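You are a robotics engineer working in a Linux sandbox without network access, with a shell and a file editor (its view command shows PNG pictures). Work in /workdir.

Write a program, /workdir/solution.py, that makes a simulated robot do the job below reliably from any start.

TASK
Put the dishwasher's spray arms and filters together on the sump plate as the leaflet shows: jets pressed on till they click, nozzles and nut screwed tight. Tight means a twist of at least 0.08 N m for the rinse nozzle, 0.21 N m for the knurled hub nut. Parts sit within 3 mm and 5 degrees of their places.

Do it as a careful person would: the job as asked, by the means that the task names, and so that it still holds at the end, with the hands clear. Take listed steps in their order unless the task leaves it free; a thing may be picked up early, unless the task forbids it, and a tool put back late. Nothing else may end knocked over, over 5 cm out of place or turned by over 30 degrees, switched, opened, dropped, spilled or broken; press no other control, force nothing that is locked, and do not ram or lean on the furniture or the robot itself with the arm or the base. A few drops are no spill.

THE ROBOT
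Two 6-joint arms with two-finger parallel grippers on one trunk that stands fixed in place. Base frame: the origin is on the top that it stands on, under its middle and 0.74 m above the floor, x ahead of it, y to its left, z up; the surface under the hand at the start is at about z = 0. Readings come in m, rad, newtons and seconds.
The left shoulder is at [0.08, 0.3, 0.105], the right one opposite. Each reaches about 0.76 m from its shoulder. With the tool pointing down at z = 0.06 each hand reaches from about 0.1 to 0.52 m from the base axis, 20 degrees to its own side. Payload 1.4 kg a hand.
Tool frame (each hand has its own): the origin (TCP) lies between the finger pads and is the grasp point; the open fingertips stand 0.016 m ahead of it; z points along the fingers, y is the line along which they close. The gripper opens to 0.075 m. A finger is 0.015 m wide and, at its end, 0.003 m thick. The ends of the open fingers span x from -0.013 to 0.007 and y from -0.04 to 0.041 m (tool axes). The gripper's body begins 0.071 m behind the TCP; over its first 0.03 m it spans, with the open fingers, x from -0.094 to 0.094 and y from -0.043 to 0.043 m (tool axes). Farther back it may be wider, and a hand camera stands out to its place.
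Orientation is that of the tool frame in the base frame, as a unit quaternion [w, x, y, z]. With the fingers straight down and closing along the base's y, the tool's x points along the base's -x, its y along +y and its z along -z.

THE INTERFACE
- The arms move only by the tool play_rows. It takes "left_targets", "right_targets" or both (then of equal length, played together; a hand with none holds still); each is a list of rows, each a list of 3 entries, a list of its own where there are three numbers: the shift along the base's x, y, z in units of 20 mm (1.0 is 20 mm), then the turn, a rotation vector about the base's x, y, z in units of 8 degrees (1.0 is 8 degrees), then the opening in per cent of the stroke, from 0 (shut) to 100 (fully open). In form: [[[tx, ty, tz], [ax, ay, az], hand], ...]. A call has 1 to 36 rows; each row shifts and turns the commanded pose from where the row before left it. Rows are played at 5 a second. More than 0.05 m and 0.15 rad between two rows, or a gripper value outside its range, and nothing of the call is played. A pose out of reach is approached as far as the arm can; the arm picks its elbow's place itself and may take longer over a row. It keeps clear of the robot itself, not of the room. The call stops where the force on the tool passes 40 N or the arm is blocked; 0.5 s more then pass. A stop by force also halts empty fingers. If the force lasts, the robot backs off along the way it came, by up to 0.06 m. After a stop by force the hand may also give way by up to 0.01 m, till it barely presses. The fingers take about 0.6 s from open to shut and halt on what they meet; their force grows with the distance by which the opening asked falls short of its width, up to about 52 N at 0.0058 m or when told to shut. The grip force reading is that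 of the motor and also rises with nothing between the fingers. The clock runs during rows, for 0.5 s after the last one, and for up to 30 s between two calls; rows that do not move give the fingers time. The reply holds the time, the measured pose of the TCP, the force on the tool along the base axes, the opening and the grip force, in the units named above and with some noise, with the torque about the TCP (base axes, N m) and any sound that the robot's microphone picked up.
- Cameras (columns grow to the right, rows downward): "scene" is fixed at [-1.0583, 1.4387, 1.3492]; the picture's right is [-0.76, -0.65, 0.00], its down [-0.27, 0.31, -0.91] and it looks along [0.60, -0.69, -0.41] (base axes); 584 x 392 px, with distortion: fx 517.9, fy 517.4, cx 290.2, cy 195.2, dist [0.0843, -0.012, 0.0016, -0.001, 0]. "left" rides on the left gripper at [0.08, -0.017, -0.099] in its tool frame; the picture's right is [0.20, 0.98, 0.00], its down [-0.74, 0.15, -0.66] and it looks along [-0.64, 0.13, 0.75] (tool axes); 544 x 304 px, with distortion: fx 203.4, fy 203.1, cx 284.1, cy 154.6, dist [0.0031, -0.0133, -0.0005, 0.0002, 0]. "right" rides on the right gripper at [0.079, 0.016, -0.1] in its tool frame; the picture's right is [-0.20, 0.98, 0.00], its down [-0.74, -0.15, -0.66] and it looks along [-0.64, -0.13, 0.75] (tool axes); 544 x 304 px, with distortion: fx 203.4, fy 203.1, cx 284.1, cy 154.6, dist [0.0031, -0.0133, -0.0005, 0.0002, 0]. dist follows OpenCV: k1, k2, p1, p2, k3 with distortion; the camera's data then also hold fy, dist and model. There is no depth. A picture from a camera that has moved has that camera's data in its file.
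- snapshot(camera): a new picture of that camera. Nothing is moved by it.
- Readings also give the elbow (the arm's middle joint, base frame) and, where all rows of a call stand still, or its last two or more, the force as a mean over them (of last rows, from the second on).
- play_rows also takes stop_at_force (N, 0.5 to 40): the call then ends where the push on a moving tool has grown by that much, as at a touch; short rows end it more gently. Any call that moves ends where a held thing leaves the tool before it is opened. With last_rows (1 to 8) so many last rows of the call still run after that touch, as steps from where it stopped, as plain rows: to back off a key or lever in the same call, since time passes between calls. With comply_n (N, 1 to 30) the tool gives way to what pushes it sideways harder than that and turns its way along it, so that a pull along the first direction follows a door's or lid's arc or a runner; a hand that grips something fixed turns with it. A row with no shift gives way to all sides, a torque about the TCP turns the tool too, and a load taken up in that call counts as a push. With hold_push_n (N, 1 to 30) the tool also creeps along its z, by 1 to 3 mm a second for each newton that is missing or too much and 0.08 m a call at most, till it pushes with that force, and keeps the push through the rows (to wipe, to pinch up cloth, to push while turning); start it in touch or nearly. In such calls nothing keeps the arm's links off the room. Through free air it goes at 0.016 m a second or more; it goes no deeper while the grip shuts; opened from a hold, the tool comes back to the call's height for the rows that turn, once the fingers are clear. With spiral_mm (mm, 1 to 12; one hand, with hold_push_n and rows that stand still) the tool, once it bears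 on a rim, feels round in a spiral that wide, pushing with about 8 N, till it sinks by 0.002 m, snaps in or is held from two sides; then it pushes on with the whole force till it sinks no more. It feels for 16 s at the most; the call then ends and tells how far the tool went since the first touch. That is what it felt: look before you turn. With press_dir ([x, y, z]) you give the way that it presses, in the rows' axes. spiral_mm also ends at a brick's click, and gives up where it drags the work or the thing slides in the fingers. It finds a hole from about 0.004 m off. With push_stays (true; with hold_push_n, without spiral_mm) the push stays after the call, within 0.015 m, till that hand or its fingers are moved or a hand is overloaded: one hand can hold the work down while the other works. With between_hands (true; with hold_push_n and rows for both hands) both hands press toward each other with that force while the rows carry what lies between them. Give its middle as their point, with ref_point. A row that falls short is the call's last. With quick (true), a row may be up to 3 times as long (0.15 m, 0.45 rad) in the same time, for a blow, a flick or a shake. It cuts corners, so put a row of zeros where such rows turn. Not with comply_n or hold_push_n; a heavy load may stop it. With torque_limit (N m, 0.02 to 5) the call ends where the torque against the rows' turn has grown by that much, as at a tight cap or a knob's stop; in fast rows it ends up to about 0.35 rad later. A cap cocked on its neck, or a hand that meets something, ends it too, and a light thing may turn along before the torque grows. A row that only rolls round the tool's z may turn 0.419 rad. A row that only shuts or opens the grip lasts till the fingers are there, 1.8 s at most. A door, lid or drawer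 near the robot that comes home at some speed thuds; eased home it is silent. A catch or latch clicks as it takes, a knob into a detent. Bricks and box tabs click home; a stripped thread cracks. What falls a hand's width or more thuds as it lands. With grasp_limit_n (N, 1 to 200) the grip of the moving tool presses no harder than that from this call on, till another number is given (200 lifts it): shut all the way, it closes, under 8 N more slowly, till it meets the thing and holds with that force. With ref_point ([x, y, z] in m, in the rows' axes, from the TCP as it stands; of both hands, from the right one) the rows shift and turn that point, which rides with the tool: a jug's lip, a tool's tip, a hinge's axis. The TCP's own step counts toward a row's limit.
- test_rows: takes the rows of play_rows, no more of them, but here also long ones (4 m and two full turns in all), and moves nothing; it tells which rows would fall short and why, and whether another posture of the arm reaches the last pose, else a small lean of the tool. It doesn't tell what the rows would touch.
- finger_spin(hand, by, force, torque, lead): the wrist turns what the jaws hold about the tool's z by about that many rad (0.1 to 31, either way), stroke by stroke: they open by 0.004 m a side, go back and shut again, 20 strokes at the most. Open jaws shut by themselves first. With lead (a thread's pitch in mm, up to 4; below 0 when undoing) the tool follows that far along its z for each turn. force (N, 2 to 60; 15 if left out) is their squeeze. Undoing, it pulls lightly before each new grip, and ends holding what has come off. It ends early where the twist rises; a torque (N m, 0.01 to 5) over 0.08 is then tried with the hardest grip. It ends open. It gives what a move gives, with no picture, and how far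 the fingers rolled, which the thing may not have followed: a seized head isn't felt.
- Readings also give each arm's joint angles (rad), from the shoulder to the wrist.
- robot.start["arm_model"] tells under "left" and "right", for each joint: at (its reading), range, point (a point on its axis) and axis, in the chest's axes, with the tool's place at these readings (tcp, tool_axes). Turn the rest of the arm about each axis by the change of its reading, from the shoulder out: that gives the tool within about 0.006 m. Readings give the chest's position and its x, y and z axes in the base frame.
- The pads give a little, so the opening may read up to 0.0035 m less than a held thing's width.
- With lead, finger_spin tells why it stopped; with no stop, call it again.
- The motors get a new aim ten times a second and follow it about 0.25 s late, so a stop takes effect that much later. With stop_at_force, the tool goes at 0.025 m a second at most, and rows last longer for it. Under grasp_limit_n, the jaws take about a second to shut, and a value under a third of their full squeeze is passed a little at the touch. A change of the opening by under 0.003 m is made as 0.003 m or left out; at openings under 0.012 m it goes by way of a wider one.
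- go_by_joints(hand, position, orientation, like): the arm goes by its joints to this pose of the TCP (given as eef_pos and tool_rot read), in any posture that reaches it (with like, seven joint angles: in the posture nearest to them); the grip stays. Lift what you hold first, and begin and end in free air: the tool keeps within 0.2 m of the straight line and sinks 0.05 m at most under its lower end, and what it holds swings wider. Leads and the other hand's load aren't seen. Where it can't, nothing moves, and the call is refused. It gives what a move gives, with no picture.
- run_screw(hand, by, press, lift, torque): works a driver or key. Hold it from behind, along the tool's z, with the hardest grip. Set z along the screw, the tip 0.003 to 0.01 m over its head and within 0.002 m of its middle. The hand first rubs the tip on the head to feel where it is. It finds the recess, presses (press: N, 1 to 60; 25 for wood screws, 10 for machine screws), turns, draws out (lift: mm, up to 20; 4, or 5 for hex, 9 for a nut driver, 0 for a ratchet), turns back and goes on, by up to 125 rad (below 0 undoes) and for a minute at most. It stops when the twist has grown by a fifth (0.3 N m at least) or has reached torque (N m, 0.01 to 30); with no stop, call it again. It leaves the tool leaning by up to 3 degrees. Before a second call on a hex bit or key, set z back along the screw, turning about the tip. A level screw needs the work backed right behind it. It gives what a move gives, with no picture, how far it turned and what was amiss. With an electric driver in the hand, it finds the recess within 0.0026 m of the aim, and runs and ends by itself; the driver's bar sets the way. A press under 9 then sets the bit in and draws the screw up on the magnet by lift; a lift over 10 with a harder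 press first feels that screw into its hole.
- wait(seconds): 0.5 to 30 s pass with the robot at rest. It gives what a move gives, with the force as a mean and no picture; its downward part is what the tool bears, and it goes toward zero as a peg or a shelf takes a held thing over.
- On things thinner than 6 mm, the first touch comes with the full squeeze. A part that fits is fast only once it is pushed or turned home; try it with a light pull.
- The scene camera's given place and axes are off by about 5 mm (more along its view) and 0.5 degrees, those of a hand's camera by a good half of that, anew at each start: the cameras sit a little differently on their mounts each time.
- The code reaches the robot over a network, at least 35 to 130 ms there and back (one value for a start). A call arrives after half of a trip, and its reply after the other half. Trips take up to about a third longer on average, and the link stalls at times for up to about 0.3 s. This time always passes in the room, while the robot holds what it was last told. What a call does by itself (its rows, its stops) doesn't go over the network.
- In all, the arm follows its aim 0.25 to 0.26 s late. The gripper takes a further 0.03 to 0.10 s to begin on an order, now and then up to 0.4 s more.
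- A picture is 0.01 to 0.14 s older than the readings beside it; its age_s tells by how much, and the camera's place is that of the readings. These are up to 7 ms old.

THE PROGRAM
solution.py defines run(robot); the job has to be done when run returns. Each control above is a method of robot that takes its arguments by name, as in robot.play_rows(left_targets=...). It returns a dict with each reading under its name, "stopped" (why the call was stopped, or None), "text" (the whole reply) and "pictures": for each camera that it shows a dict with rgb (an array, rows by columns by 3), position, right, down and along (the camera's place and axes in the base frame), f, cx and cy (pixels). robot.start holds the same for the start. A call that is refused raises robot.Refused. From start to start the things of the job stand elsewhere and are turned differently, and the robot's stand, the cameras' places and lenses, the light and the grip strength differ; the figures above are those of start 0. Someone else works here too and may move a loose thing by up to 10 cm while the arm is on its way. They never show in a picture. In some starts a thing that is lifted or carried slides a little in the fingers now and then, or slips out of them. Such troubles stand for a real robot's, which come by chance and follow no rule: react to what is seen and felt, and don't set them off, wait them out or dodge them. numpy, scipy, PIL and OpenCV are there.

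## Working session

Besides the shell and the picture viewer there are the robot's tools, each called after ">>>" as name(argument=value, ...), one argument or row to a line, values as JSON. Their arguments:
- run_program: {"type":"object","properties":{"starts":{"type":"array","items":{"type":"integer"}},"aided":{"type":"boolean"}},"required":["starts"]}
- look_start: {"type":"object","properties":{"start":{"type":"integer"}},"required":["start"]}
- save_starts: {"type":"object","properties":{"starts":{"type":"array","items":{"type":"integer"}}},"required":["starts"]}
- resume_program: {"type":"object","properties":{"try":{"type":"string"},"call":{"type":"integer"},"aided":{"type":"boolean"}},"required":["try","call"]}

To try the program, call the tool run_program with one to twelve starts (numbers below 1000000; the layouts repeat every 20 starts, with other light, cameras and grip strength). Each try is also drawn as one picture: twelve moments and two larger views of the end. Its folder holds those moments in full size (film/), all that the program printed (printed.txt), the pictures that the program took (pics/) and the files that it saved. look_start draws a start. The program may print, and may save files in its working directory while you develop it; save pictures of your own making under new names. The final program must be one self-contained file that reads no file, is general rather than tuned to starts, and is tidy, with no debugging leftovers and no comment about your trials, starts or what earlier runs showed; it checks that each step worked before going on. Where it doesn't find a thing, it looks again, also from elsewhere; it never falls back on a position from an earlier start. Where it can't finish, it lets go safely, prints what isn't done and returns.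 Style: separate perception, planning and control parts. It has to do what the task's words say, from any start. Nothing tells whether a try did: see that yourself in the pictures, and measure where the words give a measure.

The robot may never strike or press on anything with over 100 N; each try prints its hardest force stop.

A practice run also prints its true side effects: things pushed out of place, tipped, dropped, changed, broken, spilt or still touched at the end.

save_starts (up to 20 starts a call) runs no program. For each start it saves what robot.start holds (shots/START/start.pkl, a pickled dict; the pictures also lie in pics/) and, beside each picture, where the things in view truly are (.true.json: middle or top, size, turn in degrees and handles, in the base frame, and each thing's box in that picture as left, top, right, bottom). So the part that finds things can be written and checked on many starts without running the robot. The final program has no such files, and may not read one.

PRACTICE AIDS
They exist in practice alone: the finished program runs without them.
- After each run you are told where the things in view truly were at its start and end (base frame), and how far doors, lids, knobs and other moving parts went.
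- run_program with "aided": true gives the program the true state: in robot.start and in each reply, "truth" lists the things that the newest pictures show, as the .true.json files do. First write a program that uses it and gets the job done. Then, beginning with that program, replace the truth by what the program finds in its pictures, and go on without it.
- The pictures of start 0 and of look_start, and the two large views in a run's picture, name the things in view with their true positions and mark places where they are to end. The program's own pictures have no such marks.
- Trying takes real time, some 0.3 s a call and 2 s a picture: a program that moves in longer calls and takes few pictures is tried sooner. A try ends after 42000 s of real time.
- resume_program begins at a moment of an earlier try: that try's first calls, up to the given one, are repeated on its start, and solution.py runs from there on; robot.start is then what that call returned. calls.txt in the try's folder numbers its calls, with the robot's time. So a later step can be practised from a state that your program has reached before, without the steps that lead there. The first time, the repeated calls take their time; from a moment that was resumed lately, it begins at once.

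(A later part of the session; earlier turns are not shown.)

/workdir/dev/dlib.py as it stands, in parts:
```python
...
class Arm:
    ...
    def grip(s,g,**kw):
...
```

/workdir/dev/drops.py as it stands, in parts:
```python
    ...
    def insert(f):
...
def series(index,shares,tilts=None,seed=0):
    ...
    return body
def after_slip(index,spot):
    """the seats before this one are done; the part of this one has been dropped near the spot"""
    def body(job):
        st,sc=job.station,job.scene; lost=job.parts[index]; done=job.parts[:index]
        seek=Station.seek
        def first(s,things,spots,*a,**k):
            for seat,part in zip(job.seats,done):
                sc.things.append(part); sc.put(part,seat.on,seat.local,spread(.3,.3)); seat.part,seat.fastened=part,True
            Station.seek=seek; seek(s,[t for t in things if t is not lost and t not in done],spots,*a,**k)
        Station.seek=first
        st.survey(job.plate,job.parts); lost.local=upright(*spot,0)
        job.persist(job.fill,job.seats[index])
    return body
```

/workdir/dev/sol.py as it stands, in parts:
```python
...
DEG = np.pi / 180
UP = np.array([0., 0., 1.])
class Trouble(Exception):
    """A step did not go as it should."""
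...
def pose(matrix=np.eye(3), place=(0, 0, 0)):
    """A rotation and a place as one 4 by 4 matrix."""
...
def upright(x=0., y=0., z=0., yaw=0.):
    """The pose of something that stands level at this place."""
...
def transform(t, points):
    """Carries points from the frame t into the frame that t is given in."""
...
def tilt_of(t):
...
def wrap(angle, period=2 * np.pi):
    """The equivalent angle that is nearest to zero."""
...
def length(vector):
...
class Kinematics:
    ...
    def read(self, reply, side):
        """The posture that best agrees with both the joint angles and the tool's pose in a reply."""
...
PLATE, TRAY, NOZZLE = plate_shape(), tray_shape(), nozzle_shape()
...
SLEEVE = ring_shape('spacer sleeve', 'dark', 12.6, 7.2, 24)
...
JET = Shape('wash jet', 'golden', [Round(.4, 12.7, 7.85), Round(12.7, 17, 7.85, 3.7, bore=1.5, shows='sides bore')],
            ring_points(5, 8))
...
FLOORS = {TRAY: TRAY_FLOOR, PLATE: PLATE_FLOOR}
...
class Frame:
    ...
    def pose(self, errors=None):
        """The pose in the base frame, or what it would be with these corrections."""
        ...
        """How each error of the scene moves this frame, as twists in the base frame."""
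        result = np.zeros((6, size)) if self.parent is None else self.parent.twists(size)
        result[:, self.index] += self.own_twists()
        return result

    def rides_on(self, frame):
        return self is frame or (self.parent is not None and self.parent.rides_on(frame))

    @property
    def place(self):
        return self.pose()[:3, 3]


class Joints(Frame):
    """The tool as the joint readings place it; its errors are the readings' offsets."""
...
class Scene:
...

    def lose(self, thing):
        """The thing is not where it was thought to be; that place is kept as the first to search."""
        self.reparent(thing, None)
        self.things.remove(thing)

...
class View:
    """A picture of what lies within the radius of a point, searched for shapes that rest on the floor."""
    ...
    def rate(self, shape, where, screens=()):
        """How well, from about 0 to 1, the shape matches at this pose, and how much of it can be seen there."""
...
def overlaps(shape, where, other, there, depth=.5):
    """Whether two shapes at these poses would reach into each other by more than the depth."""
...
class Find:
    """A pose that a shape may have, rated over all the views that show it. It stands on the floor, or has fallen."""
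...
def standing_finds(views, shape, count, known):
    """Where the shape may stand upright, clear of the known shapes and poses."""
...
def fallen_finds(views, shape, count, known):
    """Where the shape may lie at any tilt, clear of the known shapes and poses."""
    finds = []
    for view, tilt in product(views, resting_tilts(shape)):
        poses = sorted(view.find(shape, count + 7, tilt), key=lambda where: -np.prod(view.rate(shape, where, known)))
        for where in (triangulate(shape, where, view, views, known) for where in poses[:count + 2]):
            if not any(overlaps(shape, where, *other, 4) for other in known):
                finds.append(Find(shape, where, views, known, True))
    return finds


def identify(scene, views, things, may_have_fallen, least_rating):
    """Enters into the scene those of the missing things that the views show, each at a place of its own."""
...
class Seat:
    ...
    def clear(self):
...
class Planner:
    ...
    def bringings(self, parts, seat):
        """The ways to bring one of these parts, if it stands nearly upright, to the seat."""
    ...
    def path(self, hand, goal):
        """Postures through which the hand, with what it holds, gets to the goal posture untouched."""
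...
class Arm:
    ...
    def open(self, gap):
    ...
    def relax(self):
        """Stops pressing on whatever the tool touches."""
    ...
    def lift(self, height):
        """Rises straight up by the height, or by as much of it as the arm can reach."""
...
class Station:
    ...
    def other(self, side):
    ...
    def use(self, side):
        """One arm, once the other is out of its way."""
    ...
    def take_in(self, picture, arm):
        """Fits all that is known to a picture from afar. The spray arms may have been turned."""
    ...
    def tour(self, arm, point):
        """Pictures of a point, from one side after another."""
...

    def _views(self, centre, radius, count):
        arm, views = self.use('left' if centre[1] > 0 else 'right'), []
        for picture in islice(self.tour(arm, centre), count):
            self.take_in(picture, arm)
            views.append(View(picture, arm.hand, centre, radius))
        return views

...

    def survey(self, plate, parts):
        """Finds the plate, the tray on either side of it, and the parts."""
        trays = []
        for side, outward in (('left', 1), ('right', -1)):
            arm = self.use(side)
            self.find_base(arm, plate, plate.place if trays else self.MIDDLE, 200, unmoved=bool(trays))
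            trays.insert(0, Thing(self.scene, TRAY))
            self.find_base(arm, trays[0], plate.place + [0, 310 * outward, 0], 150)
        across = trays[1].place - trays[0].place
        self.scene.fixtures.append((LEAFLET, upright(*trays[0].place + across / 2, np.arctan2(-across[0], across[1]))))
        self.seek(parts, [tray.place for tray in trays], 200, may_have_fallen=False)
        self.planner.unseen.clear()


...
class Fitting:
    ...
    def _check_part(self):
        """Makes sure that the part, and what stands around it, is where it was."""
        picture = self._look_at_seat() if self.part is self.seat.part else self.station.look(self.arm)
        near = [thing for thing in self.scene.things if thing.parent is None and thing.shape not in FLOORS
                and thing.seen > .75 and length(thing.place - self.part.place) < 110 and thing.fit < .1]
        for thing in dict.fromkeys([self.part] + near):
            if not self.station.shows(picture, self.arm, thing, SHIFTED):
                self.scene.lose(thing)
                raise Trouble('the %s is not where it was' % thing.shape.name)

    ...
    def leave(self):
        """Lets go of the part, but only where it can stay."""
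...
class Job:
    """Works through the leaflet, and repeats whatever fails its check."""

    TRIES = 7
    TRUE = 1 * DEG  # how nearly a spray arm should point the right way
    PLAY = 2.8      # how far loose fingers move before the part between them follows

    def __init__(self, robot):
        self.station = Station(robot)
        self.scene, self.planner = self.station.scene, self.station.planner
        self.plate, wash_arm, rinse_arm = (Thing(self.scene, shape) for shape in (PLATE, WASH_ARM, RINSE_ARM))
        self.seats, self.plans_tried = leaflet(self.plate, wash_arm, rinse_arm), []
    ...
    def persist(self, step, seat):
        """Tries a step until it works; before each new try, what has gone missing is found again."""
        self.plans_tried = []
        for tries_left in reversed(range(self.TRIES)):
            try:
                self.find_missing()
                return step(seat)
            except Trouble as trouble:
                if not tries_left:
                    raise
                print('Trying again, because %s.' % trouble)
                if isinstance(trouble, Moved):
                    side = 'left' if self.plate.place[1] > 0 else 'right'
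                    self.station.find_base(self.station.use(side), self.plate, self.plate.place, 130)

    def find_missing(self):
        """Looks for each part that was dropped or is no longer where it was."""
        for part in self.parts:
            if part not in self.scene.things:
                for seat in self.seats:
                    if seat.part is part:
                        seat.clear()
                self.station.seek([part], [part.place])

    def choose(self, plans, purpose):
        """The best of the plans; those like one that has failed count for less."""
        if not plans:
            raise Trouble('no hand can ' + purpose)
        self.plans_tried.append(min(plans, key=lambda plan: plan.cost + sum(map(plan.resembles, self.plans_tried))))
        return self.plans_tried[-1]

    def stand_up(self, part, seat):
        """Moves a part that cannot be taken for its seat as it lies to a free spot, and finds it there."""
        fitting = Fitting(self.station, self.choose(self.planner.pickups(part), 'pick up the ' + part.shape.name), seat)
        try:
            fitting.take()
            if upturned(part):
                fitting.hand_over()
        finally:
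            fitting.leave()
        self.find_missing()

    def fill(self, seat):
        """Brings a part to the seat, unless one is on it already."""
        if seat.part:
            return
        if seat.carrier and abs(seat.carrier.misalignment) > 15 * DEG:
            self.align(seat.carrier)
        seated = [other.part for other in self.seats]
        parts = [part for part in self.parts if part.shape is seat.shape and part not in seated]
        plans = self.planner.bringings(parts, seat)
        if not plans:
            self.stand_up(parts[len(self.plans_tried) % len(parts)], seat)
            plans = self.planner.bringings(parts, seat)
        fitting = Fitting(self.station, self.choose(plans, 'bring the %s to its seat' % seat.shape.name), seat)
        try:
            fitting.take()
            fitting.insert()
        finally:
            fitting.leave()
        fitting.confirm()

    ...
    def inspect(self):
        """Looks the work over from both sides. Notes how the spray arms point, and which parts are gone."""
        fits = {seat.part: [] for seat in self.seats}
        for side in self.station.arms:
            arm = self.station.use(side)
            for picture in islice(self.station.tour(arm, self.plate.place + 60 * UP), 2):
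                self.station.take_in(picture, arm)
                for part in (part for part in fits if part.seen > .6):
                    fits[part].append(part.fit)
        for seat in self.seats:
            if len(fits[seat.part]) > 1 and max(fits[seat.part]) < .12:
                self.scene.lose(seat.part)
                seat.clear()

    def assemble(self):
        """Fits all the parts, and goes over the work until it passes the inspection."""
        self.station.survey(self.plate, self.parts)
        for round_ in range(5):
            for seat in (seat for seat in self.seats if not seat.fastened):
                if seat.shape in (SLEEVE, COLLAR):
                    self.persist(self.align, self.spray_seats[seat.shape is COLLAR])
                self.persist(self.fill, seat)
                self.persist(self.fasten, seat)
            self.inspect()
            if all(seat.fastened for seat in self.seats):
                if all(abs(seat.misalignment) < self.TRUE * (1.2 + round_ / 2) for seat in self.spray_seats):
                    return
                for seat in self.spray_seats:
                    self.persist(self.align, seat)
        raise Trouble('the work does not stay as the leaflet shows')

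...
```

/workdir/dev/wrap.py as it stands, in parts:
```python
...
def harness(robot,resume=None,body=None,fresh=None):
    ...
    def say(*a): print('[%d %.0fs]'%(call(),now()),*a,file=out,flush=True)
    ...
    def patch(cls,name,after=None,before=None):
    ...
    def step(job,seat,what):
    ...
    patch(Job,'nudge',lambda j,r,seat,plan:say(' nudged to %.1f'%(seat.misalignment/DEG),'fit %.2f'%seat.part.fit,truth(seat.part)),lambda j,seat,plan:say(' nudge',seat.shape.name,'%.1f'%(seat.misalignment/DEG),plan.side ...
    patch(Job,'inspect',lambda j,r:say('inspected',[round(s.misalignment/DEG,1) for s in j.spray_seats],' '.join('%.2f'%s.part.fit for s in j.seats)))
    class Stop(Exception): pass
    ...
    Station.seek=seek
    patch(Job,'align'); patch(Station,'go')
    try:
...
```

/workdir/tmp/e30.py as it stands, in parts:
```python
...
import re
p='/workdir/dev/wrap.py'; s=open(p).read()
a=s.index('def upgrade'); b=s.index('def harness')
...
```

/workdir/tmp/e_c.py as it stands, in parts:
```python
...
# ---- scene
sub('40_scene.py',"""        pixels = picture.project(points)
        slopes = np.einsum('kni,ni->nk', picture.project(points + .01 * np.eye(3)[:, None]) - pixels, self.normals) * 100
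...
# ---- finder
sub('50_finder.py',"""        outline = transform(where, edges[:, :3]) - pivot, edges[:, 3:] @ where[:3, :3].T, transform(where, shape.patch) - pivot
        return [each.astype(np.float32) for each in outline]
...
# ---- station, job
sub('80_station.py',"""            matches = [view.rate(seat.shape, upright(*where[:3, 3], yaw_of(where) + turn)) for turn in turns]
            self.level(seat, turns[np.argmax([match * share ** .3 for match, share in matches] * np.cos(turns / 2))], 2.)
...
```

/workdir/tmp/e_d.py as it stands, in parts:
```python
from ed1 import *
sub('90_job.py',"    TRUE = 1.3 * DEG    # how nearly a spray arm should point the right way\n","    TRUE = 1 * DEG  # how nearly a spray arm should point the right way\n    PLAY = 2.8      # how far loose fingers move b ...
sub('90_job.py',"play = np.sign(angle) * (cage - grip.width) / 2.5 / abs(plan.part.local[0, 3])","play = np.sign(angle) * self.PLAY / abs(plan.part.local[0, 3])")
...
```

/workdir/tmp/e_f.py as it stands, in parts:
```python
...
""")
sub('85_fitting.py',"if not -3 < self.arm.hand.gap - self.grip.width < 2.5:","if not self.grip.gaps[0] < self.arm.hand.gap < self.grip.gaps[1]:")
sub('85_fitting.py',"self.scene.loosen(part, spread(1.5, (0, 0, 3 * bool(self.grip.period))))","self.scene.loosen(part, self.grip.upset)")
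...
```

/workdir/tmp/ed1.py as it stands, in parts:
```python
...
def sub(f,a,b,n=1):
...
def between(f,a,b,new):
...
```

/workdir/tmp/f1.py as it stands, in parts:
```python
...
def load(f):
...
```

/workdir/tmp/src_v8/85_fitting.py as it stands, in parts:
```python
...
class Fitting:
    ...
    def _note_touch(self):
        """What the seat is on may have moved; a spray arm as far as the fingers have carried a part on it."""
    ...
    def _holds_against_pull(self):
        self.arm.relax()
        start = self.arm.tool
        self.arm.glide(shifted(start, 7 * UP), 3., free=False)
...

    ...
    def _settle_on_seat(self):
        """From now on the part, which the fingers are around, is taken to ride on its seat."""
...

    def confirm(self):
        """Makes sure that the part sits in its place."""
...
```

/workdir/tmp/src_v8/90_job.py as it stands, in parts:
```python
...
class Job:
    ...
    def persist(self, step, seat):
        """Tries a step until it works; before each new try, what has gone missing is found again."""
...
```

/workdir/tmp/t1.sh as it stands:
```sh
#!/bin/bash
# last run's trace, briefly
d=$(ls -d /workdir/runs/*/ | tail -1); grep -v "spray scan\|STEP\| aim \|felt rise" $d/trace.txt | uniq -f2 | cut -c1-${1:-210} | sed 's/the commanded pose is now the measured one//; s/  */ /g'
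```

```bash
cd /workdir/tmp && cat f1.py | head -30; cat > o1.py <<'E'
from f1 import *
sc,views,things,T=load(glob.glob('/workdir/runs/042_start151/views_216.pkl')[0]); S=things[0].shape
off=np.array([3.,0,0])
old={SLEEVE:[(369,287)],JET:[(250,375),(248,320),(296,374),(294,319),(342,372),(319,288)]}
def best(known):
    fs=sorted(fallen_finds(views,S,1,known)+standing_finds(views,S,1,known),key=lambda f:-f.rating)
    print([(transform(x.pose,S.height/2*UP).round().tolist(),round(tilt_of(x.pose)/DEG),round(x.rating,2)) for x in fs[:4]]); return fs
now=[(x.shape,x.pose()) for x in sc.things if x.shape is not TRAY]
f=best(now)[0]
stale=[k for k in now if k[0] not in old]+[(s,upright(x+3,y,4)) for s in old for x,y in old[s]]
print([(s.name,w[:2,3]) for s,w in stale if overlaps(S,f.pose,s,w,4)])
best(stale)
for s,w in stale+now:
    if s in old: print(s.name,w[:2,3],[ '%.2f/%.2f'%v.rate(s,w,[k for k in stale if k[1] is not w and k[0] not in old]) for v in views],'%.2f'%Find(s,w,views,[],False).rating)
E
python3 o1.py
```

```text
import sys; sys.path.insert(0,'/workdir/dev')
from dbg import *
import sol as _sol, glob
def load(f):
    class U(pickle.Unpickler):
        def persistent_load(s,k): return None if k=='rec' else getattr(_sol,k)
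    return U(open(f,'rb')).load()
def truth(T,name):
    for tr in T[::-1]:
        for t in tr:
            if t['name']==name: return t
if __name__=='__main__':
  for f in sorted(glob.glob('/workdir/runs/%s/views_*.pkl'%sys.argv[1])):
    sc,views,things,T=load(f); S=things[0].shape; t=truth(T,S.name)
    print(f.split('/')[-1],t['centre'],t['yaw'],t['tilt'])
    known=[(x.shape,x.pose()) for x in sc.things if x.shape is not TRAY]
    studs=Shape('s',S.colour,[s for s in S.solids[1:] if isinstance(s,Round)],S.patch)
    body=Shape('b',S.colour,[s for s in S.solids if s not in studs.solids],S.patch)
    for tilt in (0,90,180):
        t0=time.process_time(); _sol.resting_tilts=lambda s:[tilt*DEG]
        fs=sorted(fallen_finds(views,S,1,known),key=lambda f:-f.rating)[:2]
        for x in fs:
            out=[]
            for roll in (0,90,180,270):
                w=x.pose@turned(np.eye(4),body.height/2*UP,[roll*DEG,0,0])
                m=[v.rate(studs,w,known+[(body,w)]) for v in views]; b=[v.rate(body,w,known) for v in views]
                out.append('%d: b%.2f s%.2f/%.1f'%(tilt_of(w)/DEG,sum(a*c for a,c in b)/sum(c for a,c in b),sum(a*c for a,c in m)/(sum(c for a,c in m)+1e-9),sum(c for a,c in m)))
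            print('  ',tilt,'%.2f'%x.rating,transform(x.pose,S.height/2*UP).round(),'yaw %.0f'%(yaw_of(x.pose)/DEG),' | '.join(out),'%.0fs'%(time.process_time()-t0))
[([397.0, 243.0, 21.0], 144, np.float64(0.39)), ([398.0, 243.0, 21.0], 143, np.float64(0.39)), ([397.0, 243.0, 21.0], 144, np.float64(0.39)), ([398.0, 243.0, 21.0], 143, np.float64(0.39))]
[('wash jet', array([322., 288.]))]
[([394.0, 243.0, 24.0], 111, np.float64(0.2)), ([440.0, 210.0, 19.0], 123, np.float64(0.17)), ([445.0, 222.0, 18.0], 93, np.float64(0.17)), ([441.0, 219.0, 17.0], 0, np.float64(0.16))]
spacer sleeve [372. 287.] ['0.01/1.00', '-0.03/0.98', '0.08/0.97', '0.00/0.00'] 0.16
wash jet [253. 375.] ['0.00/0.00', '0.00/0.00', '0.33/1.00', '0.00/0.00'] 0.34
wash jet [251. 320.] ['0.00/0.00', '0.00/0.00', '0.46/1.00', '0.00/0.00'] 0.44
wash jet [299. 374.] ['0.35/1.00', '0.00/0.00', '0.31/1.00', '0.00/0.00'] 0.41
wash jet [297. 319.] ['-0.00/1.00', '0.00/0.00', '0.01/1.00', '0.00/0.00'] 0.02
wash jet [345. 372.] ['0.31/1.00', '0.00/0.00', '0.37/1.00', '0.00/0.00'] 0.41
wash jet [322. 288.] ['0.03/1.00', '0.00/0.00', '0.01/1.00', '0.00/0.33'] 0.02
wash jet [297.73 374.21] ['0.63/1.00', '0.00/0.00', '0.36/1.00', '0.00/0.00'] 0.41
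wash jet [249.78 320.2 ] ['0.00/0.00', '0.00/0.00', '0.61/1.00', '0.00/0.00'] 0.42
wash jet [344.11 374.06] ['0.54/1.00', '0.00/0.00', '0.48/1.00', '0.00/0.00'] 0.41
wash jet [363.83 372.04] ['0.54/1.00', '0.00/0.00', '0.18/0.09', '0.00/0.00'] 0.35
wash jet [293.46 349.6 ] ['0.62/1.00', '0.00/0.00', '0.47/1.00', '0.00/0.00'] 0.44
wash jet [251.38 375.93] ['0.00/0.00', '0.00/0.00', '0.57/1.00', '0.00/0.00'] 0.36
spacer sleeve [375.85 295.66] ['0.57/1.00', '0.48/0.88', '0.38/0.86', '0.00/0.00'] 0.44
```

```bash
cd /workdir/tmp && cat ed1.py && cat > e50.py <<'E'
from ed1 import *
sub('50_finder.py','''    """Where the shape may lie at any tilt, clear of the known shapes and poses."""
    finds = []
''','''    """Where the shape may lie at any tilt, clear of the known shapes but for small ones that it would push aside."""
    finds, obstacles = [], [(other, there) for other, there in known if other.reach > shape.reach / 4]
''')
sub('50_finder.py','''            if not any(overlaps(shape, where, *other, 4) for other in known):''','''            if not any(overlaps(shape, where, *other, 4) for other in obstacles):''')
between('80_station.py','    def _views(self','    def survey(self','''    def examine(self, things, targets, count, radius=0):
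        """Takes views of each target, a side and a point. Things that these clearly do not show count as lost."""
        views, fits = [], {thing: [] for thing in things}
        for side, point in targets:
            arm = self.use(side)
            for picture in islice(self.tour(arm, point), count):
                self.take_in(picture, arm)
                views.append(View(picture, arm.hand, point, radius))
                for thing in (thing for thing in things if thing.seen > .6):
                    fits[thing].append(thing.fit)
        for thing in things:
            if len(fits[thing]) > 1 and max(fits[thing]) < .12:
                self.scene.lose(thing)
        return views

    def search(self, things, spots, radius=130, may_have_fallen=True, count=4, least_rating=.2):
        """Looks for missing things around these spots, where they may have pushed others aside."""
        spots = np.multiply(spots, [1, 1, 0])
        nearby = [thing for thing in self.scene.loose if length(spots - thing.place).min() < radius + 50]
        views = self.examine(nearby, [('left' if spot[1] > 0 else 'right', spot) for spot in spots], count, radius)
        identify(self.scene, views, things, may_have_fallen, least_rating)

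    def seek(self, things, spots, radius=130, may_have_fallen=True):
        """Searches around these spots, then all over the table, and then again less strictly."""
        elsewhere = [np.array([x, y, 0.]) for x in (220, 400) for y in range(-540, 541, 180)]
        elsewhere.sort(key=lambda point: length(np.array(spots) - point).min())
        searches = [(spots, radius, 4)] + [([point], 130, 3) for point in elsewhere]
        for least_rating, (centres, radius, count) in product((.2 if may_have_fallen else .24, .14), searches):
            self.search(things, centres, radius, may_have_fallen, count, least_rating)
            things = [thing for thing in things if thing not in self.scene.things]
            if not things:
                return
        raise Trouble('not to be found: ' + ', '.join(thing.shape.name for thing in things))

''')
sub('85_fitting.py','''        near = [thing for thing in self.scene.things if thing.parent is None and thing.shape not in FLOORS
                and thing.seen > .75 and length(thing.place - self.part.place) < 110 and thing.fit < .1]
''','''        near = [thing for thing in self.scene.loose
                if thing.seen > .75 and length(thing.place - self.part.place) < 110 and thing.fit < .1]
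''')
sub('40_scene.py','''    def lose(self, thing):''','''    @property
    def loose(self):
        """The parts that are neither held nor on a seat."""
        return [thing for thing in self.things if thing.parent is None and thing.shape not in FLOORS]

    def lose(self, thing):''')
sub('90_job.py','TRIES = 7','TRIES = 10')
sub('90_job.py','''                self.find_missing()
                return step(seat)''','''                self.find_missing(seat.shape)
                return step(seat)''')
between('90_job.py','    def find_missing(self','    def choose(self','''    def find_missing(self, needed):
        """Looks for each part that is no longer where it was; for one of the needed shape, until it is found."""
        for part in self.parts:
            if part not in self.scene.things:
                for seat in self.seats:
                    if seat.part is part:
                        seat.clear()
                (self.station.seek if part.shape is needed else self.station.search)([part], [part.place])

    def spare(self, shape):
        """The parts of this shape that are still to be fitted, and whose places are known."""
        parts = [part for part in self.scene.loose if part.shape is shape]
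        if not parts:
            raise Trouble('no %s is in sight' % shape.name)
        return parts

''')
sub('90_job.py','''            fitting.leave()
        self.find_missing()
''','''            fitting.leave()
        self.find_missing(part.shape)
''')
sub('90_job.py','''        seated = [other.part for other in self.seats]
        parts = [part for part in self.parts if part.shape is seat.shape and part not in seated]
        plans = self.planner.bringings(parts, seat)
        if not plans:
            self.stand_up(parts[len(self.plans_tried) % len(parts)], seat)
            plans = self.planner.bringings(parts, seat)
''','''        parts = self.spare(seat.shape)
        plans = self.planner.bringings(parts, seat)
        if not plans:
            self.stand_up(parts[len(self.plans_tried) % len(parts)], seat)
            plans = self.planner.bringings(self.spare(seat.shape), seat)
''')
between('90_job.py','        fits = {seat.part: [] for seat in self.seats}','    def assemble(self','''        middle = self.plate.place + 60 * UP
        self.station.examine(self.parts, [(side, middle) for side in self.station.arms], 2)
        for seat in self.seats:
            if seat.part not in self.scene.things:
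                seat.clear()

''')
E
python3 e50.py && cd .. && python3 build.py && awk 'length>120' dev/sol.py; grep -n "parent is None\|\.parent\b" src/*.py; grep -n "seat.clear\|\.part = \|seat.part, " src/*.py
```

```text
import re
def sub(f,a,b,n=1):
    p='/workdir/src/'+f; s=open(p).read()
    assert s.count(a)>=1,(f,a)
    assert n==0 or s.count(a)==n,(f,a,s.count(a))
    open(p,'w').write(s.replace(a,b))
def between(f,a,b,new):
    p='/workdir/src/'+f; s=open(p).read(); i=s.index(a); j=s.index(b,i) if b else len(s)
    open(p,'w').write(s[:i]+new+s[j:])
src/40_scene.py:14:        self.parent, self.local, self.index = parent, local, scene.enrol(self, deviation)
src/40_scene.py:28:        return own if self.parent is None else self.parent.pose(errors) @ own
src/40_scene.py:32:        result = np.zeros((6, size)) if self.parent is None else self.parent.twists(size)
src/40_scene.py:37:        return self is frame or (self.parent is not None and self.parent.rides_on(frame))
src/40_scene.py:55:        return adjoint(self.parent.pose()) @ self.kinematics.jacobian(self.posture + self.offsets, np.zeros(3))
src/40_scene.py:212:        return [thing for thing in self.things if thing.parent is None and thing.shape not in FLOORS]
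src/40_scene.py:241:        thing.local = thing.pose() if parent is None else inverse(parent.pose()) @ thing.pose()
src/40_scene.py:242:        thing.parent = parent
src/40_scene.py:246:        thing.parent, thing.local = parent, local
src/85_fitting.py:27:        return self.part.parent is self.arm.hand.tool
src/60_planner.py:211:            costs, fittings = self._best_headings(hand, seat.part, seat.pose(), (seat.low, 25), swing)
src/60_planner.py:214:            plans += self._plans(seat.part, side, costs + extra, takings, fittings, swing)
src/60_planner.py:281:            plans += [Plan(cost, seat.part, side, *rest) for cost, *rest in zip(costs, lean, heading, heading + angle)
src/80_station.py:66:        self.scene.put(seat.part, seat.on, where, spread(.3, (.3, .3, doubt)))
src/85_fitting.py:200:        seat.part, seat.fastened = self.part, not seat.rest
src/85_fitting.py:333:                self.seat.clear()
src/90_job.py:67:                        seat.clear()
src/90_job.py:178:                seat.clear()
```

```bash
cd /workdir/tmp && cat > e51.py <<'E'
from ed1 import *
between('85_fitting.py','''        self.arm.relax()
        self.arm.open(max(self.grip.width + 9, self.arm.opening))''','    def confirm(self','''        seated = self.part is self.seat.part
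        if not seated and self.part in self.scene.things:
            self.scene.lose(self.part)
        self.arm.relax()
        self.arm.open(max(self.grip.width + 9, self.arm.opening))
        if seated:
            if self.held:
                self._settle_on_seat()
            self._note_touch()
        self.arm.lift(max(self.seat.entry + 8 - max(self.seat.low, 0), 25) if seated else 28)

''')
sub('90_job.py','''        middle = self.plate.place + 60 * UP
        self.station.examine(self.parts, [(side, middle) for side in self.station.arms], 2)
''','''        targets = [(side, self.plate.place + 60 * UP) for side in self.station.arms]
        self.station.examine([seat.part for seat in self.seats if seat.part], targets, 2)
''')
E
python3 e51.py && cd .. && python3 build.py && python3 - <<'E'
s=open('/workdir/dev/drops.py').read()
s=s.replace("def after_slip(index,spot):","def after_slip(index,spot,stale=(),more=0):")
s=s.replace("""        job.persist(job.fill,job.seats[index])
    return body
""","""        for a,b in stale:
            t=min(sc.loose,key=lambda t:length(t.place[:2]-a)); t.local=upright(*b,t.place[2])
        job.persist(job.fill,job.seats[index])
        for seat in job.seats[index+1:index+1+more]: job.persist(job.fill,seat); job.persist(job.fasten,seat)
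    return body
""")
open('/workdir/dev/drops.py','w').write(s)
s=open('/workdir/dev/wrap.py').read()
s=s.replace("    patch(Job,'align');","    patch(Scene,'lose',lambda sc,r,t:sys._getframe(2).f_code.co_name=='examine' and say('  contradicted',t.shape.name,t.place.round()))\n    patch(Job,'align');")
open('/workdir/dev/wrap.py','w').write(s)
E
cat > solution.py <<'E'
import sys; sys.path.insert(0,'/workdir/dev')
from drops import *
def run(robot): harness(robot,fresh=(151,165),body=after_slip(4,(370,170),[((376,295),(372,287)),((362,371),(322,288)),((293,351),(297,319))],7))
E
```

```text
(no output)
```

>>> resume_program(
  try="040_start151",
  call=165,
  aided=true,
)

```text
start 151: the program ran to its end; ended at 1076 s after 474 calls; force stops 0; side effects: none; picture: runs/043_start151/film.png
truly, at the start (base frame, m): sump plate middle [0.333, -0.026, 0.07], turned -89.0 degrees; filter cup middle [0.457, 0.344, 0.025], turned -92.0 degrees; filter cup middle [0.431, -0.336, 0.025], turned -92.0 degrees; overflow pipe middle [0.429, -0.403, 0.051], turned -92.0 degrees; bearing bush middle [0.396, 0.369, 0.01], turned -92.0 degrees; wash arm middle [0.354, 0.23, 0.017], turned -2.0 degrees; spacer sleeve middle [0.369, 0.287, 0.016], turned 24.0 degrees; rinse arm middle [0.338, -0.263, 0.015], turned -2.0 degrees; top collar middle [0.346, -0.34, 0.008], turned -92.0 degrees; knurled hub nut middle [0.344, -0.402, 0.012], turned -92.0 degrees; wash jet middle [0.25, 0.375, 0.013], turned -92.0 degrees; wash jet middle [0.248, 0.32, 0.013], turned -92.0 degrees; wash jet middle [0.296, 0.374, 0.013], turned -92.0 degrees; wash jet middle [0.294, 0.319, 0.013], turned -92.0 degrees; wash jet middle [0.342, 0.372, 0.013], turned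 -92.0 degrees; wash jet middle [0.319, 0.288, 0.013], turned -168.0 degrees
truly, at the end (base frame, m): sump plate middle [0.333, -0.026, 0.07], turned -89.0 degrees; filter cup middle [0.295, 0.046, 0.029], turned -102.0 degrees; filter cup middle [0.298, -0.099, 0.029], turned -89.0 degrees; overflow pipe middle [0.393, -0.157, 0.055], turned -66.0 degrees; wash arm middle [0.332, -0.025, 0.077], turned 92.0 degrees; spacer sleeve middle [0.333, -0.025, 0.094], turned -25.0 degrees; rinse arm middle [0.338, -0.263, 0.015], turned -2.0 degrees; top collar middle [0.346, -0.34, 0.008], turned -92.0 degrees; knurled hub nut middle [0.344, -0.402, 0.012], turned -92.0 degrees; wash jet middle [0.328, 0.086, 0.09], turned -172.0 degrees; wash jet middle [0.329, 0.053, 0.09], turned -163.0 degrees; wash jet middle [0.331, 0.02, 0.09], turned -175.0 degrees; wash jet middle [0.337, -0.136, 0.09], turned -162.0 degrees; wash jet middle [0.335, -0.103, 0.09], turned -143.0 degrees; wash jet middle [0.334, -0.07, 0.09], turned 101.0 degrees; rinse nozzle middle [0.231, -0.337, 0.013], turned -92.0 degrees
Trying again, because the wash jet is not where it was.
```

```bash
cd /workdir && tmp/t1.sh 200
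```

```text
[170 303s] base left sump plate [336.37 -26.89 0. ] 0.41
[177 318s] base left tray [354.53 294.33 0.02] 0.62
[183 337s] base right sump plate [334.75 -24.91 0.06] 0.41
[188 347s] base right tray [ 334.84 -331.37 -0.02] 0.53
[207 389s] identify 8 views: jet(247,375) jet(291,350) jet(295,374) jet(341,374) jet(360,372) jet(249,321) sle(370,298) arm(339,-263) noz(286,-400) noz(232,-338) noz(231,-398) noz(286,-339) col(348,-3
[216 425s] studs 0.02
[216 425s] identify 4 views: arm(398,251) middle [394. 245. 20.] tilt 144 rating 0.39F (true [396. 244.] z[-6. 45.] yaw -32.0 tilt 143)
[216 425s] plan left cost 4.1 lean 0 take -31 fit 0 swing 0 from [398. 252. 30.]
[227 465s] took ['0.51/0.89', '0.48/0.83', 'grip'] gap 29.0 fit 0.47 in hand [-99.04 4.37 -0.62]
[241 494s] handed over to right gap 37.8 fit 0.43 [215. -33. 264.] (true [212. -44.] z[234. 303.] yaw -8.0 tilt 64)
[247 506s] set down at [136. -43. -0.] tilt 0 lean 160 (true [139. -43.] z[ 0. 27.] yaw 94.0 tilt 2)
[259 522s] studs 0.13
[259 522s] identify 4 views: arm(140,-44) middle [140. -44. 13.] tilt 0 rating 0.47 (true [139. -43.] z[ 0. 26.] yaw 94.0 tilt 0)
[259 522s] plan right cost 6.0 lean 20 take 94 fit 92 swing 0 from [140. -44. 0.]
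[271 561s] took ['0.50/0.76', '0.50/0.73', 'grip'] gap 37.6 fit 0.46 in hand [ 4.52 -0.12 19.49]
[295 592s] placed [-0.02 0.08 0.12 -0.27 0.32 -0.2 ] fit 0.50/0.53 on 0.53/0.31 support [0.05 0.02 1.74] (true [332. -25.] z[64. 90.] yaw 91.0 tilt 0) 
[296 599s] plan left cost 3.7 lean 5 take 23 fit -43 swing 0 from [247. 375. 4.]
[299 604s] TROUBLE in _check_part : the wash jet is not where it was
[311 623s] contradicted wash jet [319. 289. 4.]
[311 623s] identify 4 views: jet(246,375) middle [247. 376. 12.] tilt 0 rating 0.54 (true [250. 375.] z[ 4. 21.] yaw -92.0 tilt 0)
[320 645s] identify 4 views: jet(288,350) middle [288. 350. 12.] tilt 0 rating 0.51 (true [292. 350.] z[ 4. 21.] yaw -92.0 tilt 0)
[329 668s] identify 4 views: jet(357,372) middle [357. 373. 12.] tilt 0 rating 0.44 (true [361. 372.] z[ 4. 21.] yaw 170.0 tilt 0)
[329 668s] plan left cost 4.2 lean 15 take 38 fit -43 swing 0 from [246. 375. 4.]
[337 685s] took ['0.51/1.00', '0.47/1.00', 'grip'] gap 14.9 fit 0.38 in hand [ 3.57 0.09 20.08]
[348 699s] feel round at 1.5
[354 709s] placed [ 0.03 -0.18 1.44 0.15 0.31 -164.32] fit 0.51/1.00 on 0.50/0.87 support [-0.03 0.1 90.07] (true [331. 85.] z[ 83. 100.] yaw -173.0 tilt 0) (true [333. -26.] z[64. 90
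[354 709s] plan left cost 2.1 lean 10 take -43 fit -43 swing 0 from [329. 84. 83.]
[362 717s] took ['0.51/1.00', '0.51/0.90', 'grip'] gap 14.9 fit 0.44 in hand [ 1.05 0.14 18.52]
[368 724s] robot: ['heard: snap']
[371 727s] pressed 18 (true [332. 85.] z[82. 99.] yaw -173.0 tilt 0)
[375 731s] placed [ -0.09 -0.06 0.28 0.19 0.01 -164.13] fit 0.46/1.00 on 0.49/0.87 support [-0.04 0.03 89.66] (true [332. 85.] z[82. 99.] yaw -173.0 tilt 0) (true [333. -26.] z[64. 90.]
[375 731s] plan left cost 3.9 lean 10 take 27 fit -44 swing 0 from [245. 318. 4.]
[385 743s] took ['0.54/1.00', '0.43/1.00', 'grip'] gap 14.5 fit 0.43 in hand [ 2.77 0.12 17.94]
[398 760s] placed [ -0.26 0.02 1.41 0.16 0.24 -164.3 ] fit 0.50/1.00 on 0.51/0.81 support [-0.03 0.06 89.75] (true [332. 51.] z[ 83. 100.] yaw -164.0 tilt 0) (true [333. -26.] z[64. 90
[398 760s] plan left cost 2.3 lean 10 take -43 fit -43 swing 0 from [330. 49. 84.]
[406 767s] took ['0.52/1.00', '0.52/1.00', 'grip'] gap 14.5 fit 0.42 in hand [ 2.05 0.16 18.57]
[412 774s] robot: ['heard: snap']
[415 777s] pressed 18 (true [332. 52.] z[82. 99.] yaw -165.0 tilt 0)
[419 780s] placed [ 0.03 -0.12 0.28 -0.37 0.08 -164.35] fit 0.58/1.00 on 0.52/0.81 support [-0.01 -0.11 89.45] (true [332. 52.] z[82. 99.] yaw -165.0 tilt 0) (true [333. -26.] z[64. 90.]
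[419 780s] plan left cost 4.4 lean 10 take 54 fit -29 swing 0 from [292. 371. 4.]
[422 787s] reconsidered spacer sleeve 0.05->0.74 [ 3.38 4.29 -0. 0.02 -0.01 -0. ]
[427 792s] took ['0.50/1.00', '0.51/1.00', 'grip'] gap 14.7 fit 0.32 in hand [ 1.85 0.16 19.28]
[437 805s] feel round at 1.5
[443 815s] placed [ 0.07 -0.22 1.58 0.18 0.25 -164.7 ] fit 0.45/1.00 on 0.55/0.75 support [ 0. -0.02 89.74] (true [332. 19.] z[ 83. 100.] yaw -176.0 tilt 0) (true [333. -26.] z[64. 90
[443 815s] plan left cost 2.6 lean 10 take -28 fit -28 swing 0 from [331. 16. 84.]
[452 824s] took ['0.52/1.00', '0.46/1.00', 'grip'] gap 14.5 fit 0.52 in hand [ 1.5 0.18 19.56]
[459 832s] robot: ['heard: snap']
[462 835s] pressed 21 (true [332. 19.] z[82. 99.] yaw -176.0 tilt 0)
[466 838s] placed [ 0.01 -0.12 0.42 -0.03 0.17 -164.89] fit 0.50/1.00 on 0.55/0.75 support [ 0.06 -0.02 89.55] (true [332. 19.] z[82. 99.] yaw -176.0 tilt 0) (true [333. -26.] z[64. 90.]
[466 838s] plan left cost 6.4 lean 25 take 13 fit -59 swing 0 from [289. 346. 4.]
[474 849s] took ['0.56/1.00', '0.46/1.00', 'grip'] gap 14.5 fit 0.48 in hand [ 5.04 0.14 20.48]
[490 869s] placed [ -0. -0.16 1.45 0.07 0.32 -164.29] fit 0.53/1.00 on 0.60/0.29 support [-0.13 0.16 89.12] (true [ 333. -136.] z[ 83. 100.] yaw -164.0 tilt 0) (true [333. -25.] z[64. 
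[491 877s] plan right cost 2.1 lean 10 take 31 fit 31 swing 0 from [ 334. -140. 84.]
[503 890s] took ['0.53/1.00', '0.52/1.00', 'grip'] gap 14.5 fit 0.56 in hand [ 2.05 -0.11 19.42]
[510 898s] robot: ['heard: snap']
[513 902s] pressed 21 (true [ 333. -136.] z[82. 99.] yaw -164.0 tilt 0)
[517 906s] placed [ 0.21 -0.06 0.28 -0.25 0.17 -164.2 ] fit 0.52/1.00 on 0.52/0.67 support [-0.18 0.12 88.95] (true [ 333. -136.] z[82. 99.] yaw -164.0 tilt 0) (true [333. -25.] z[64. 90
[518 911s] plan left cost 5.8 lean 20 take -0 fit -59 swing 0 from [338. 370. 4.]
[526 919s] took ['0.47/1.00', '0.49/1.00', 'grip'] gap 14.9 fit 0.42 in hand [ 4.11 0.1 20.07]
[540 938s] placed [ -0.18 0.03 1.61 0.11 0.13 -149.32] fit 0.59/1.00 on 0.56/0.36 support [-0.05 0.17 89.57] (true [ 334. -104.] z[ 83. 100.] yaw -146.0 tilt 0) (true [333. -26.] z[64. 
[541 945s] plan right cost 2.2 lean 10 take 31 fit 31 swing 0 from [ 334. -107. 84.]
[549 955s] took ['0.55/1.00', '0.52/1.00', 'grip'] gap 14.9 fit 0.49 in hand [ 2.25 -0.08 19.38]
[555 962s] robot: ['heard: snap']
[558 965s] pressed 18 (true [ 334. -103.] z[82. 99.] yaw -145.0 tilt 0)
[562 968s] placed [ 0.15 -0.08 0.31 0.15 0.16 -149.39] fit 0.55/1.00 on 0.56/0.61 support [-0.18 0.18 89.84] (true [ 334. -103.] z[82. 99.] yaw -145.0 tilt 0) (true [333. -25.] z[64. 90
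[563 973s] plan left cost 5.3 lean 15 take 11 fit -58 swing 0 from [357. 369. 4.]
[572 982s] took ['0.39/1.00', '0.44/1.00', 'grip'] gap 14.5 fit 0.56 in hand [ 4.45 0.08 21.2 ]
[584 1000s] placed [ -0.14 -0.12 1.73 -0.05 0.14 -163.91] fit 0.59/1.00 on 0.55/0.38 support [ 0. 0.02 90.08] (true [334. -71.] z[ 83. 100.] yaw 100.0 tilt 0) (true [333. -26.] z[64. 90
[585 1007s] plan right cost 2.4 lean 10 take 32 fit 32 swing 0 from [333. -75. 84.]
[597 1021s] took ['0.58/1.00', '0.52/1.00', 'grip'] gap 14.5 fit 0.50 in hand [ 2.51 -0.11 20.29]
[601 1025s] robot: ['heard: snap']
[604 1029s] pressed 12 (true [334. -70.] z[82. 99.] yaw 101.0 tilt 0)
[608 1032s] placed [ -0.01 -0.1 0.31 -0. 0.09 -164.11] fit 0.53/1.00 on 0.58/0.55 support [-0.1 0.17 90.91] (true [334. -70.] z[82. 99.] yaw 101.0 tilt 0) (true [332. -25.] z[64. 90.]
[609 1038s] plan left cost 5.1 lean 20 take 1 fit -43 swing 0 from [369. 295. 4.]
[619 1049s] took ['0.65/1.00', '0.63/1.00', 'grip'] gap 24.8 fit 0.59 in hand [ 5.13 0.11 23.25]
[639 1076s] placed [ 0.19 0.4 0.04 -0.13 0.04 -45.22] fit 0.60/0.83 on 0.47/0.35 support [0.05 0.1 2.07] (true [333. -25.] z[ 82. 106.] yaw -25.0 tilt 0) 
[639 1076s] END cpu 179
```

```bash
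cd /workdir && grep -n "contradicted\|TROUBLE\|reconsid" runs/043_start151/trace.txt; sed -n '/^\[29[5-9]/p;/^\[3[01]/p' runs/043_start151/trace.txt | cut -c1-150; python3 - <<'E'
import pickle,numpy as np
L=pickle.load(open('/workdir/runs/043_start151/looks.pkl','rb'))
for c,side,cam,tool,gap,things in L:
    if 208<=c<=216 or 296<=c<=330: print(c,side,[(n.split()[-1][:3],int(p[0,3]),int(p[1,3]),round(float(f),2),round(float(s),1)) for n,p,f,s in things if n in('wash jet','spacer sleeve')])
E
```

```text
24:[299 604s]   TROUBLE in _check_part : the wash jet is not where it was
25:[311 623s]   contradicted wash jet [319. 289.   4.]
58:[422 787s]   reconsidered spacer sleeve 0.05->0.74 [ 3.38  4.29 -0.    0.02 -0.01 -0.  ]
[295 592s]  placed [-0.02  0.08  0.12 -0.27  0.32 -0.2 ] fit 0.50/0.53 on 0.53/0.31 support [0.05 0.02 1.74] (true [332. -25.] z[64. 90.] yaw 91.0 til
[295 592s] STEP 5 wash jet fill cpu 113
[296 599s]  plan left cost 3.7 lean 5 take 23 fit -43 swing 0 from [247. 375.   4.]
[299 604s]   TROUBLE in _check_part : the wash jet is not where it was
[311 623s]   contradicted wash jet [319. 289.   4.]
[311 623s] identify 4 views: jet(246,375) middle [247. 376.  12.] tilt 0 rating 0.54 (true [250. 375.] z[ 4. 21.] yaw -92.0 tilt 0)
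210 left [('jet', 245, 376, 1.0, 0.0), ('jet', 295, 320, 0.0, 1.0), ('jet', 293, 374, 0.63, 1.0), ('jet', 339, 374, 0.59, 1.0), ('jet', 320, 288, 0.12, 1.0), ('jet', 247, 322, 1.0, 0.0), ('sle', 366, 294, 0.26, 1.0)]
212 left [('jet', 245, 376, 1.0, 0.0), ('jet', 295, 320, 0.0, 0.0), ('jet', 293, 374, 0.63, 0.0), ('jet', 339, 374, 0.59, 0.0), ('jet', 319, 288, 0.12, 0.0), ('jet', 247, 322, 1.0, 0.0), ('sle', 366, 294, 0.09, 0.8)]
214 left [('jet', 247, 375, 0.59, 1.0), ('jet', 296, 318, 0.26, 1.0), ('jet', 293, 374, 0.35, 1.0), ('jet', 339, 374, 0.48, 1.0), ('jet', 319, 288, 0.09, 1.0), ('jet', 246, 319, 0.61, 1.0), ('sle', 366, 294, 0.08, 0.7)]
216 left [('jet', 246, 375, 0.59, 0.0), ('jet', 296, 318, 0.03, 1.0), ('jet', 293, 374, 0.37, 1.0), ('jet', 338, 374, 0.42, 1.0), ('jet', 319, 288, 0.02, 1.0), ('jet', 245, 319, 0.61, 0.0), ('sle', 366, 294, 0.15, 1.0)]
299 left [('jet', 246, 375, 0.52, 1.0), ('jet', 296, 317, 0.0, 1.0), ('jet', 292, 374, 0.41, 0.3), ('jet', 338, 374, 0.24, 0.0), ('jet', 319, 288, -0.0, 1.0), ('jet', 245, 320, 0.76, 1.0), ('sle', 365, 293, 0.19, 1.0)]
305 left [('jet', 292, 374, 0.57, 1.0), ('jet', 338, 374, 0.47, 1.0), ('jet', 319, 288, -0.0, 1.0), ('jet', 245, 320, 0.55, 1.0), ('sle', 365, 293, 0.21, 1.0)]
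307 left [('jet', 292, 374, 0.57, 1.0), ('jet', 338, 374, 0.45, 1.0), ('jet', 318, 288, 0.0, 1.0), ('jet', 245, 320, 0.63, 1.0), ('sle', 365, 293, 0.07, 1.0)]
309 left [('jet', 292, 374, 0.53, 1.0), ('jet', 338, 374, 0.45, 1.0), ('jet', 318, 288, -0.0, 1.0), ('jet', 245, 320, 0.5, 0.5), ('sle', 365, 294, 0.14, 1.0)]
311 left [('jet', 292, 374, 0.59, 1.0), ('jet', 338, 374, 0.47, 1.0), ('jet', 319, 288, 0.0, 0.9), ('jet', 245, 320, 0.51, 1.0), ('sle', 365, 294, -0.01, 0.3)]
314 left [('jet', 292, 374, 0.55, 1.0), ('jet', 338, 374, 0.41, 1.0), ('jet', 245, 320, 0.6, 1.0), ('sle', 365, 294, 0.16, 1.0), ('jet', 246, 375, 0.57, 1.0)]
316 left [('jet', 292, 374, 0.5, 1.0), ('jet', 338, 374, 0.45, 1.0), ('jet', 245, 320, 0.57, 1.0), ('sle', 365, 294, 0.23, 1.0), ('jet', 246, 375, 0.52, 1.0)]
318 left [('jet', 292, 374, 0.62, 1.0), ('jet', 338, 374, 0.53, 1.0), ('jet', 245, 320, 0.52, 1.0), ('sle', 365, 294, 0.13, 1.0), ('jet', 246, 375, 0.65, 1.0)]
320 left [('jet', 292, 374, 0.42, 1.0), ('jet', 338, 374, 0.51, 0.3), ('jet', 245, 320, 0.57, 1.0), ('sle', 365, 294, 0.2, 1.0), ('jet', 246, 375, 0.45, 1.0)]
323 left [('jet', 292, 374, 0.52, 1.0), ('jet', 338, 374, 0.46, 0.9), ('jet', 245, 320, 0.52, 1.0), ('sle', 365, 294, 0.13, 1.0), ('jet', 246, 375, 0.59, 1.0), ('jet', 288, 350, 0.52, 1.0)]
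325 left [('jet', 292, 374, 0.62, 1.0), ('jet', 338, 374, 0.56, 1.0), ('jet', 245, 320, 0.58, 1.0), ('sle', 365, 294, 0.12, 1.0), ('jet', 246, 375, 0.88, 0.1), ('jet', 288, 350, 0.42, 1.0)]
327 left [('jet', 292, 374, 0.42, 1.0), ('jet', 338, 374, 0.42, 1.0), ('jet', 245, 320, 0.57, 1.0), ('sle', 365, 294, 0.22, 0.8), ('jet', 246, 375, 0.48, 0.6), ('jet', 288, 350, 0.35, 1.0)]
329 left [('jet', 292, 374, 0.61, 1.0), ('jet', 338, 374, 0.77, 1.0), ('jet', 245, 320, 0.59, 1.0), ('sle', 365, 294, 0.13, 1.0), ('jet', 246, 375, 0.71, 1.0), ('jet', 288, 350, 0.64, 1.0)]
```

```bash
cd /workdir && python3 - <<'E'
import pickle,numpy as np,glob,re
for d in sorted(glob.glob('runs/03[46]_start*')):
    T=open(d+'/trace.txt').read()
    L=pickle.load(open(d+'/looks.pkl','rb'))
    for m in re.finditer(r'\[(\d+) \d+s\] inspected',T):
        c=int(m.group(1)); V=[x for x in L if x[0]<=c][-4:]
        n=len(V[0][5]); out=[]
        for i in range(n):
            f=[v[5][i][2] for v in V if len(v[5])==n and v[5][i][3]>.6]
            if len(f)>1: out.append((round(float(np.mean(f)),2),V[0][5][i][0]))
        print(d[5:],c,sorted(out)[:4])
E
```

```text
036_start24 1231 [(0.26, 'rinse nozzle'), (0.28, 'rinse nozzle'), (0.36, 'rinse nozzle'), (0.38, 'filter cup')]
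036_start25 1240 [(0.29, 'rinse nozzle'), (0.33, 'rinse nozzle'), (0.36, 'rinse nozzle'), (0.36, 'rinse nozzle')]
036_start26 1321 [(0.28, 'rinse nozzle'), (0.3, 'rinse nozzle'), (0.33, 'rinse nozzle'), (0.36, 'filter cup')]
036_start27 1265 [(0.25, 'rinse nozzle'), (0.34, 'rinse nozzle'), (0.34, 'rinse nozzle'), (0.37, 'filter cup')]
036_start27 1314 [(0.23, 'rinse nozzle'), (0.34, 'rinse nozzle'), (0.34, 'rinse nozzle'), (0.37, 'rinse nozzle')]
```

```bash
cd /workdir/tmp && python3 - <<'E'
from ed1 import *
sub('80_station.py','max(fits[thing]) < .12','np.mean(fits[thing]) < .12')
E
cd .. && python3 build.py && cat > solution.py <<'E'
import sys; sys.path.insert(0,'/workdir/dev')
from drops import *
def run(robot): harness(robot,resume=(36,518,27),body=series(12,[.15,.3,.45],[30,50,20],seed=3))
E
```

```text
(no output)
```

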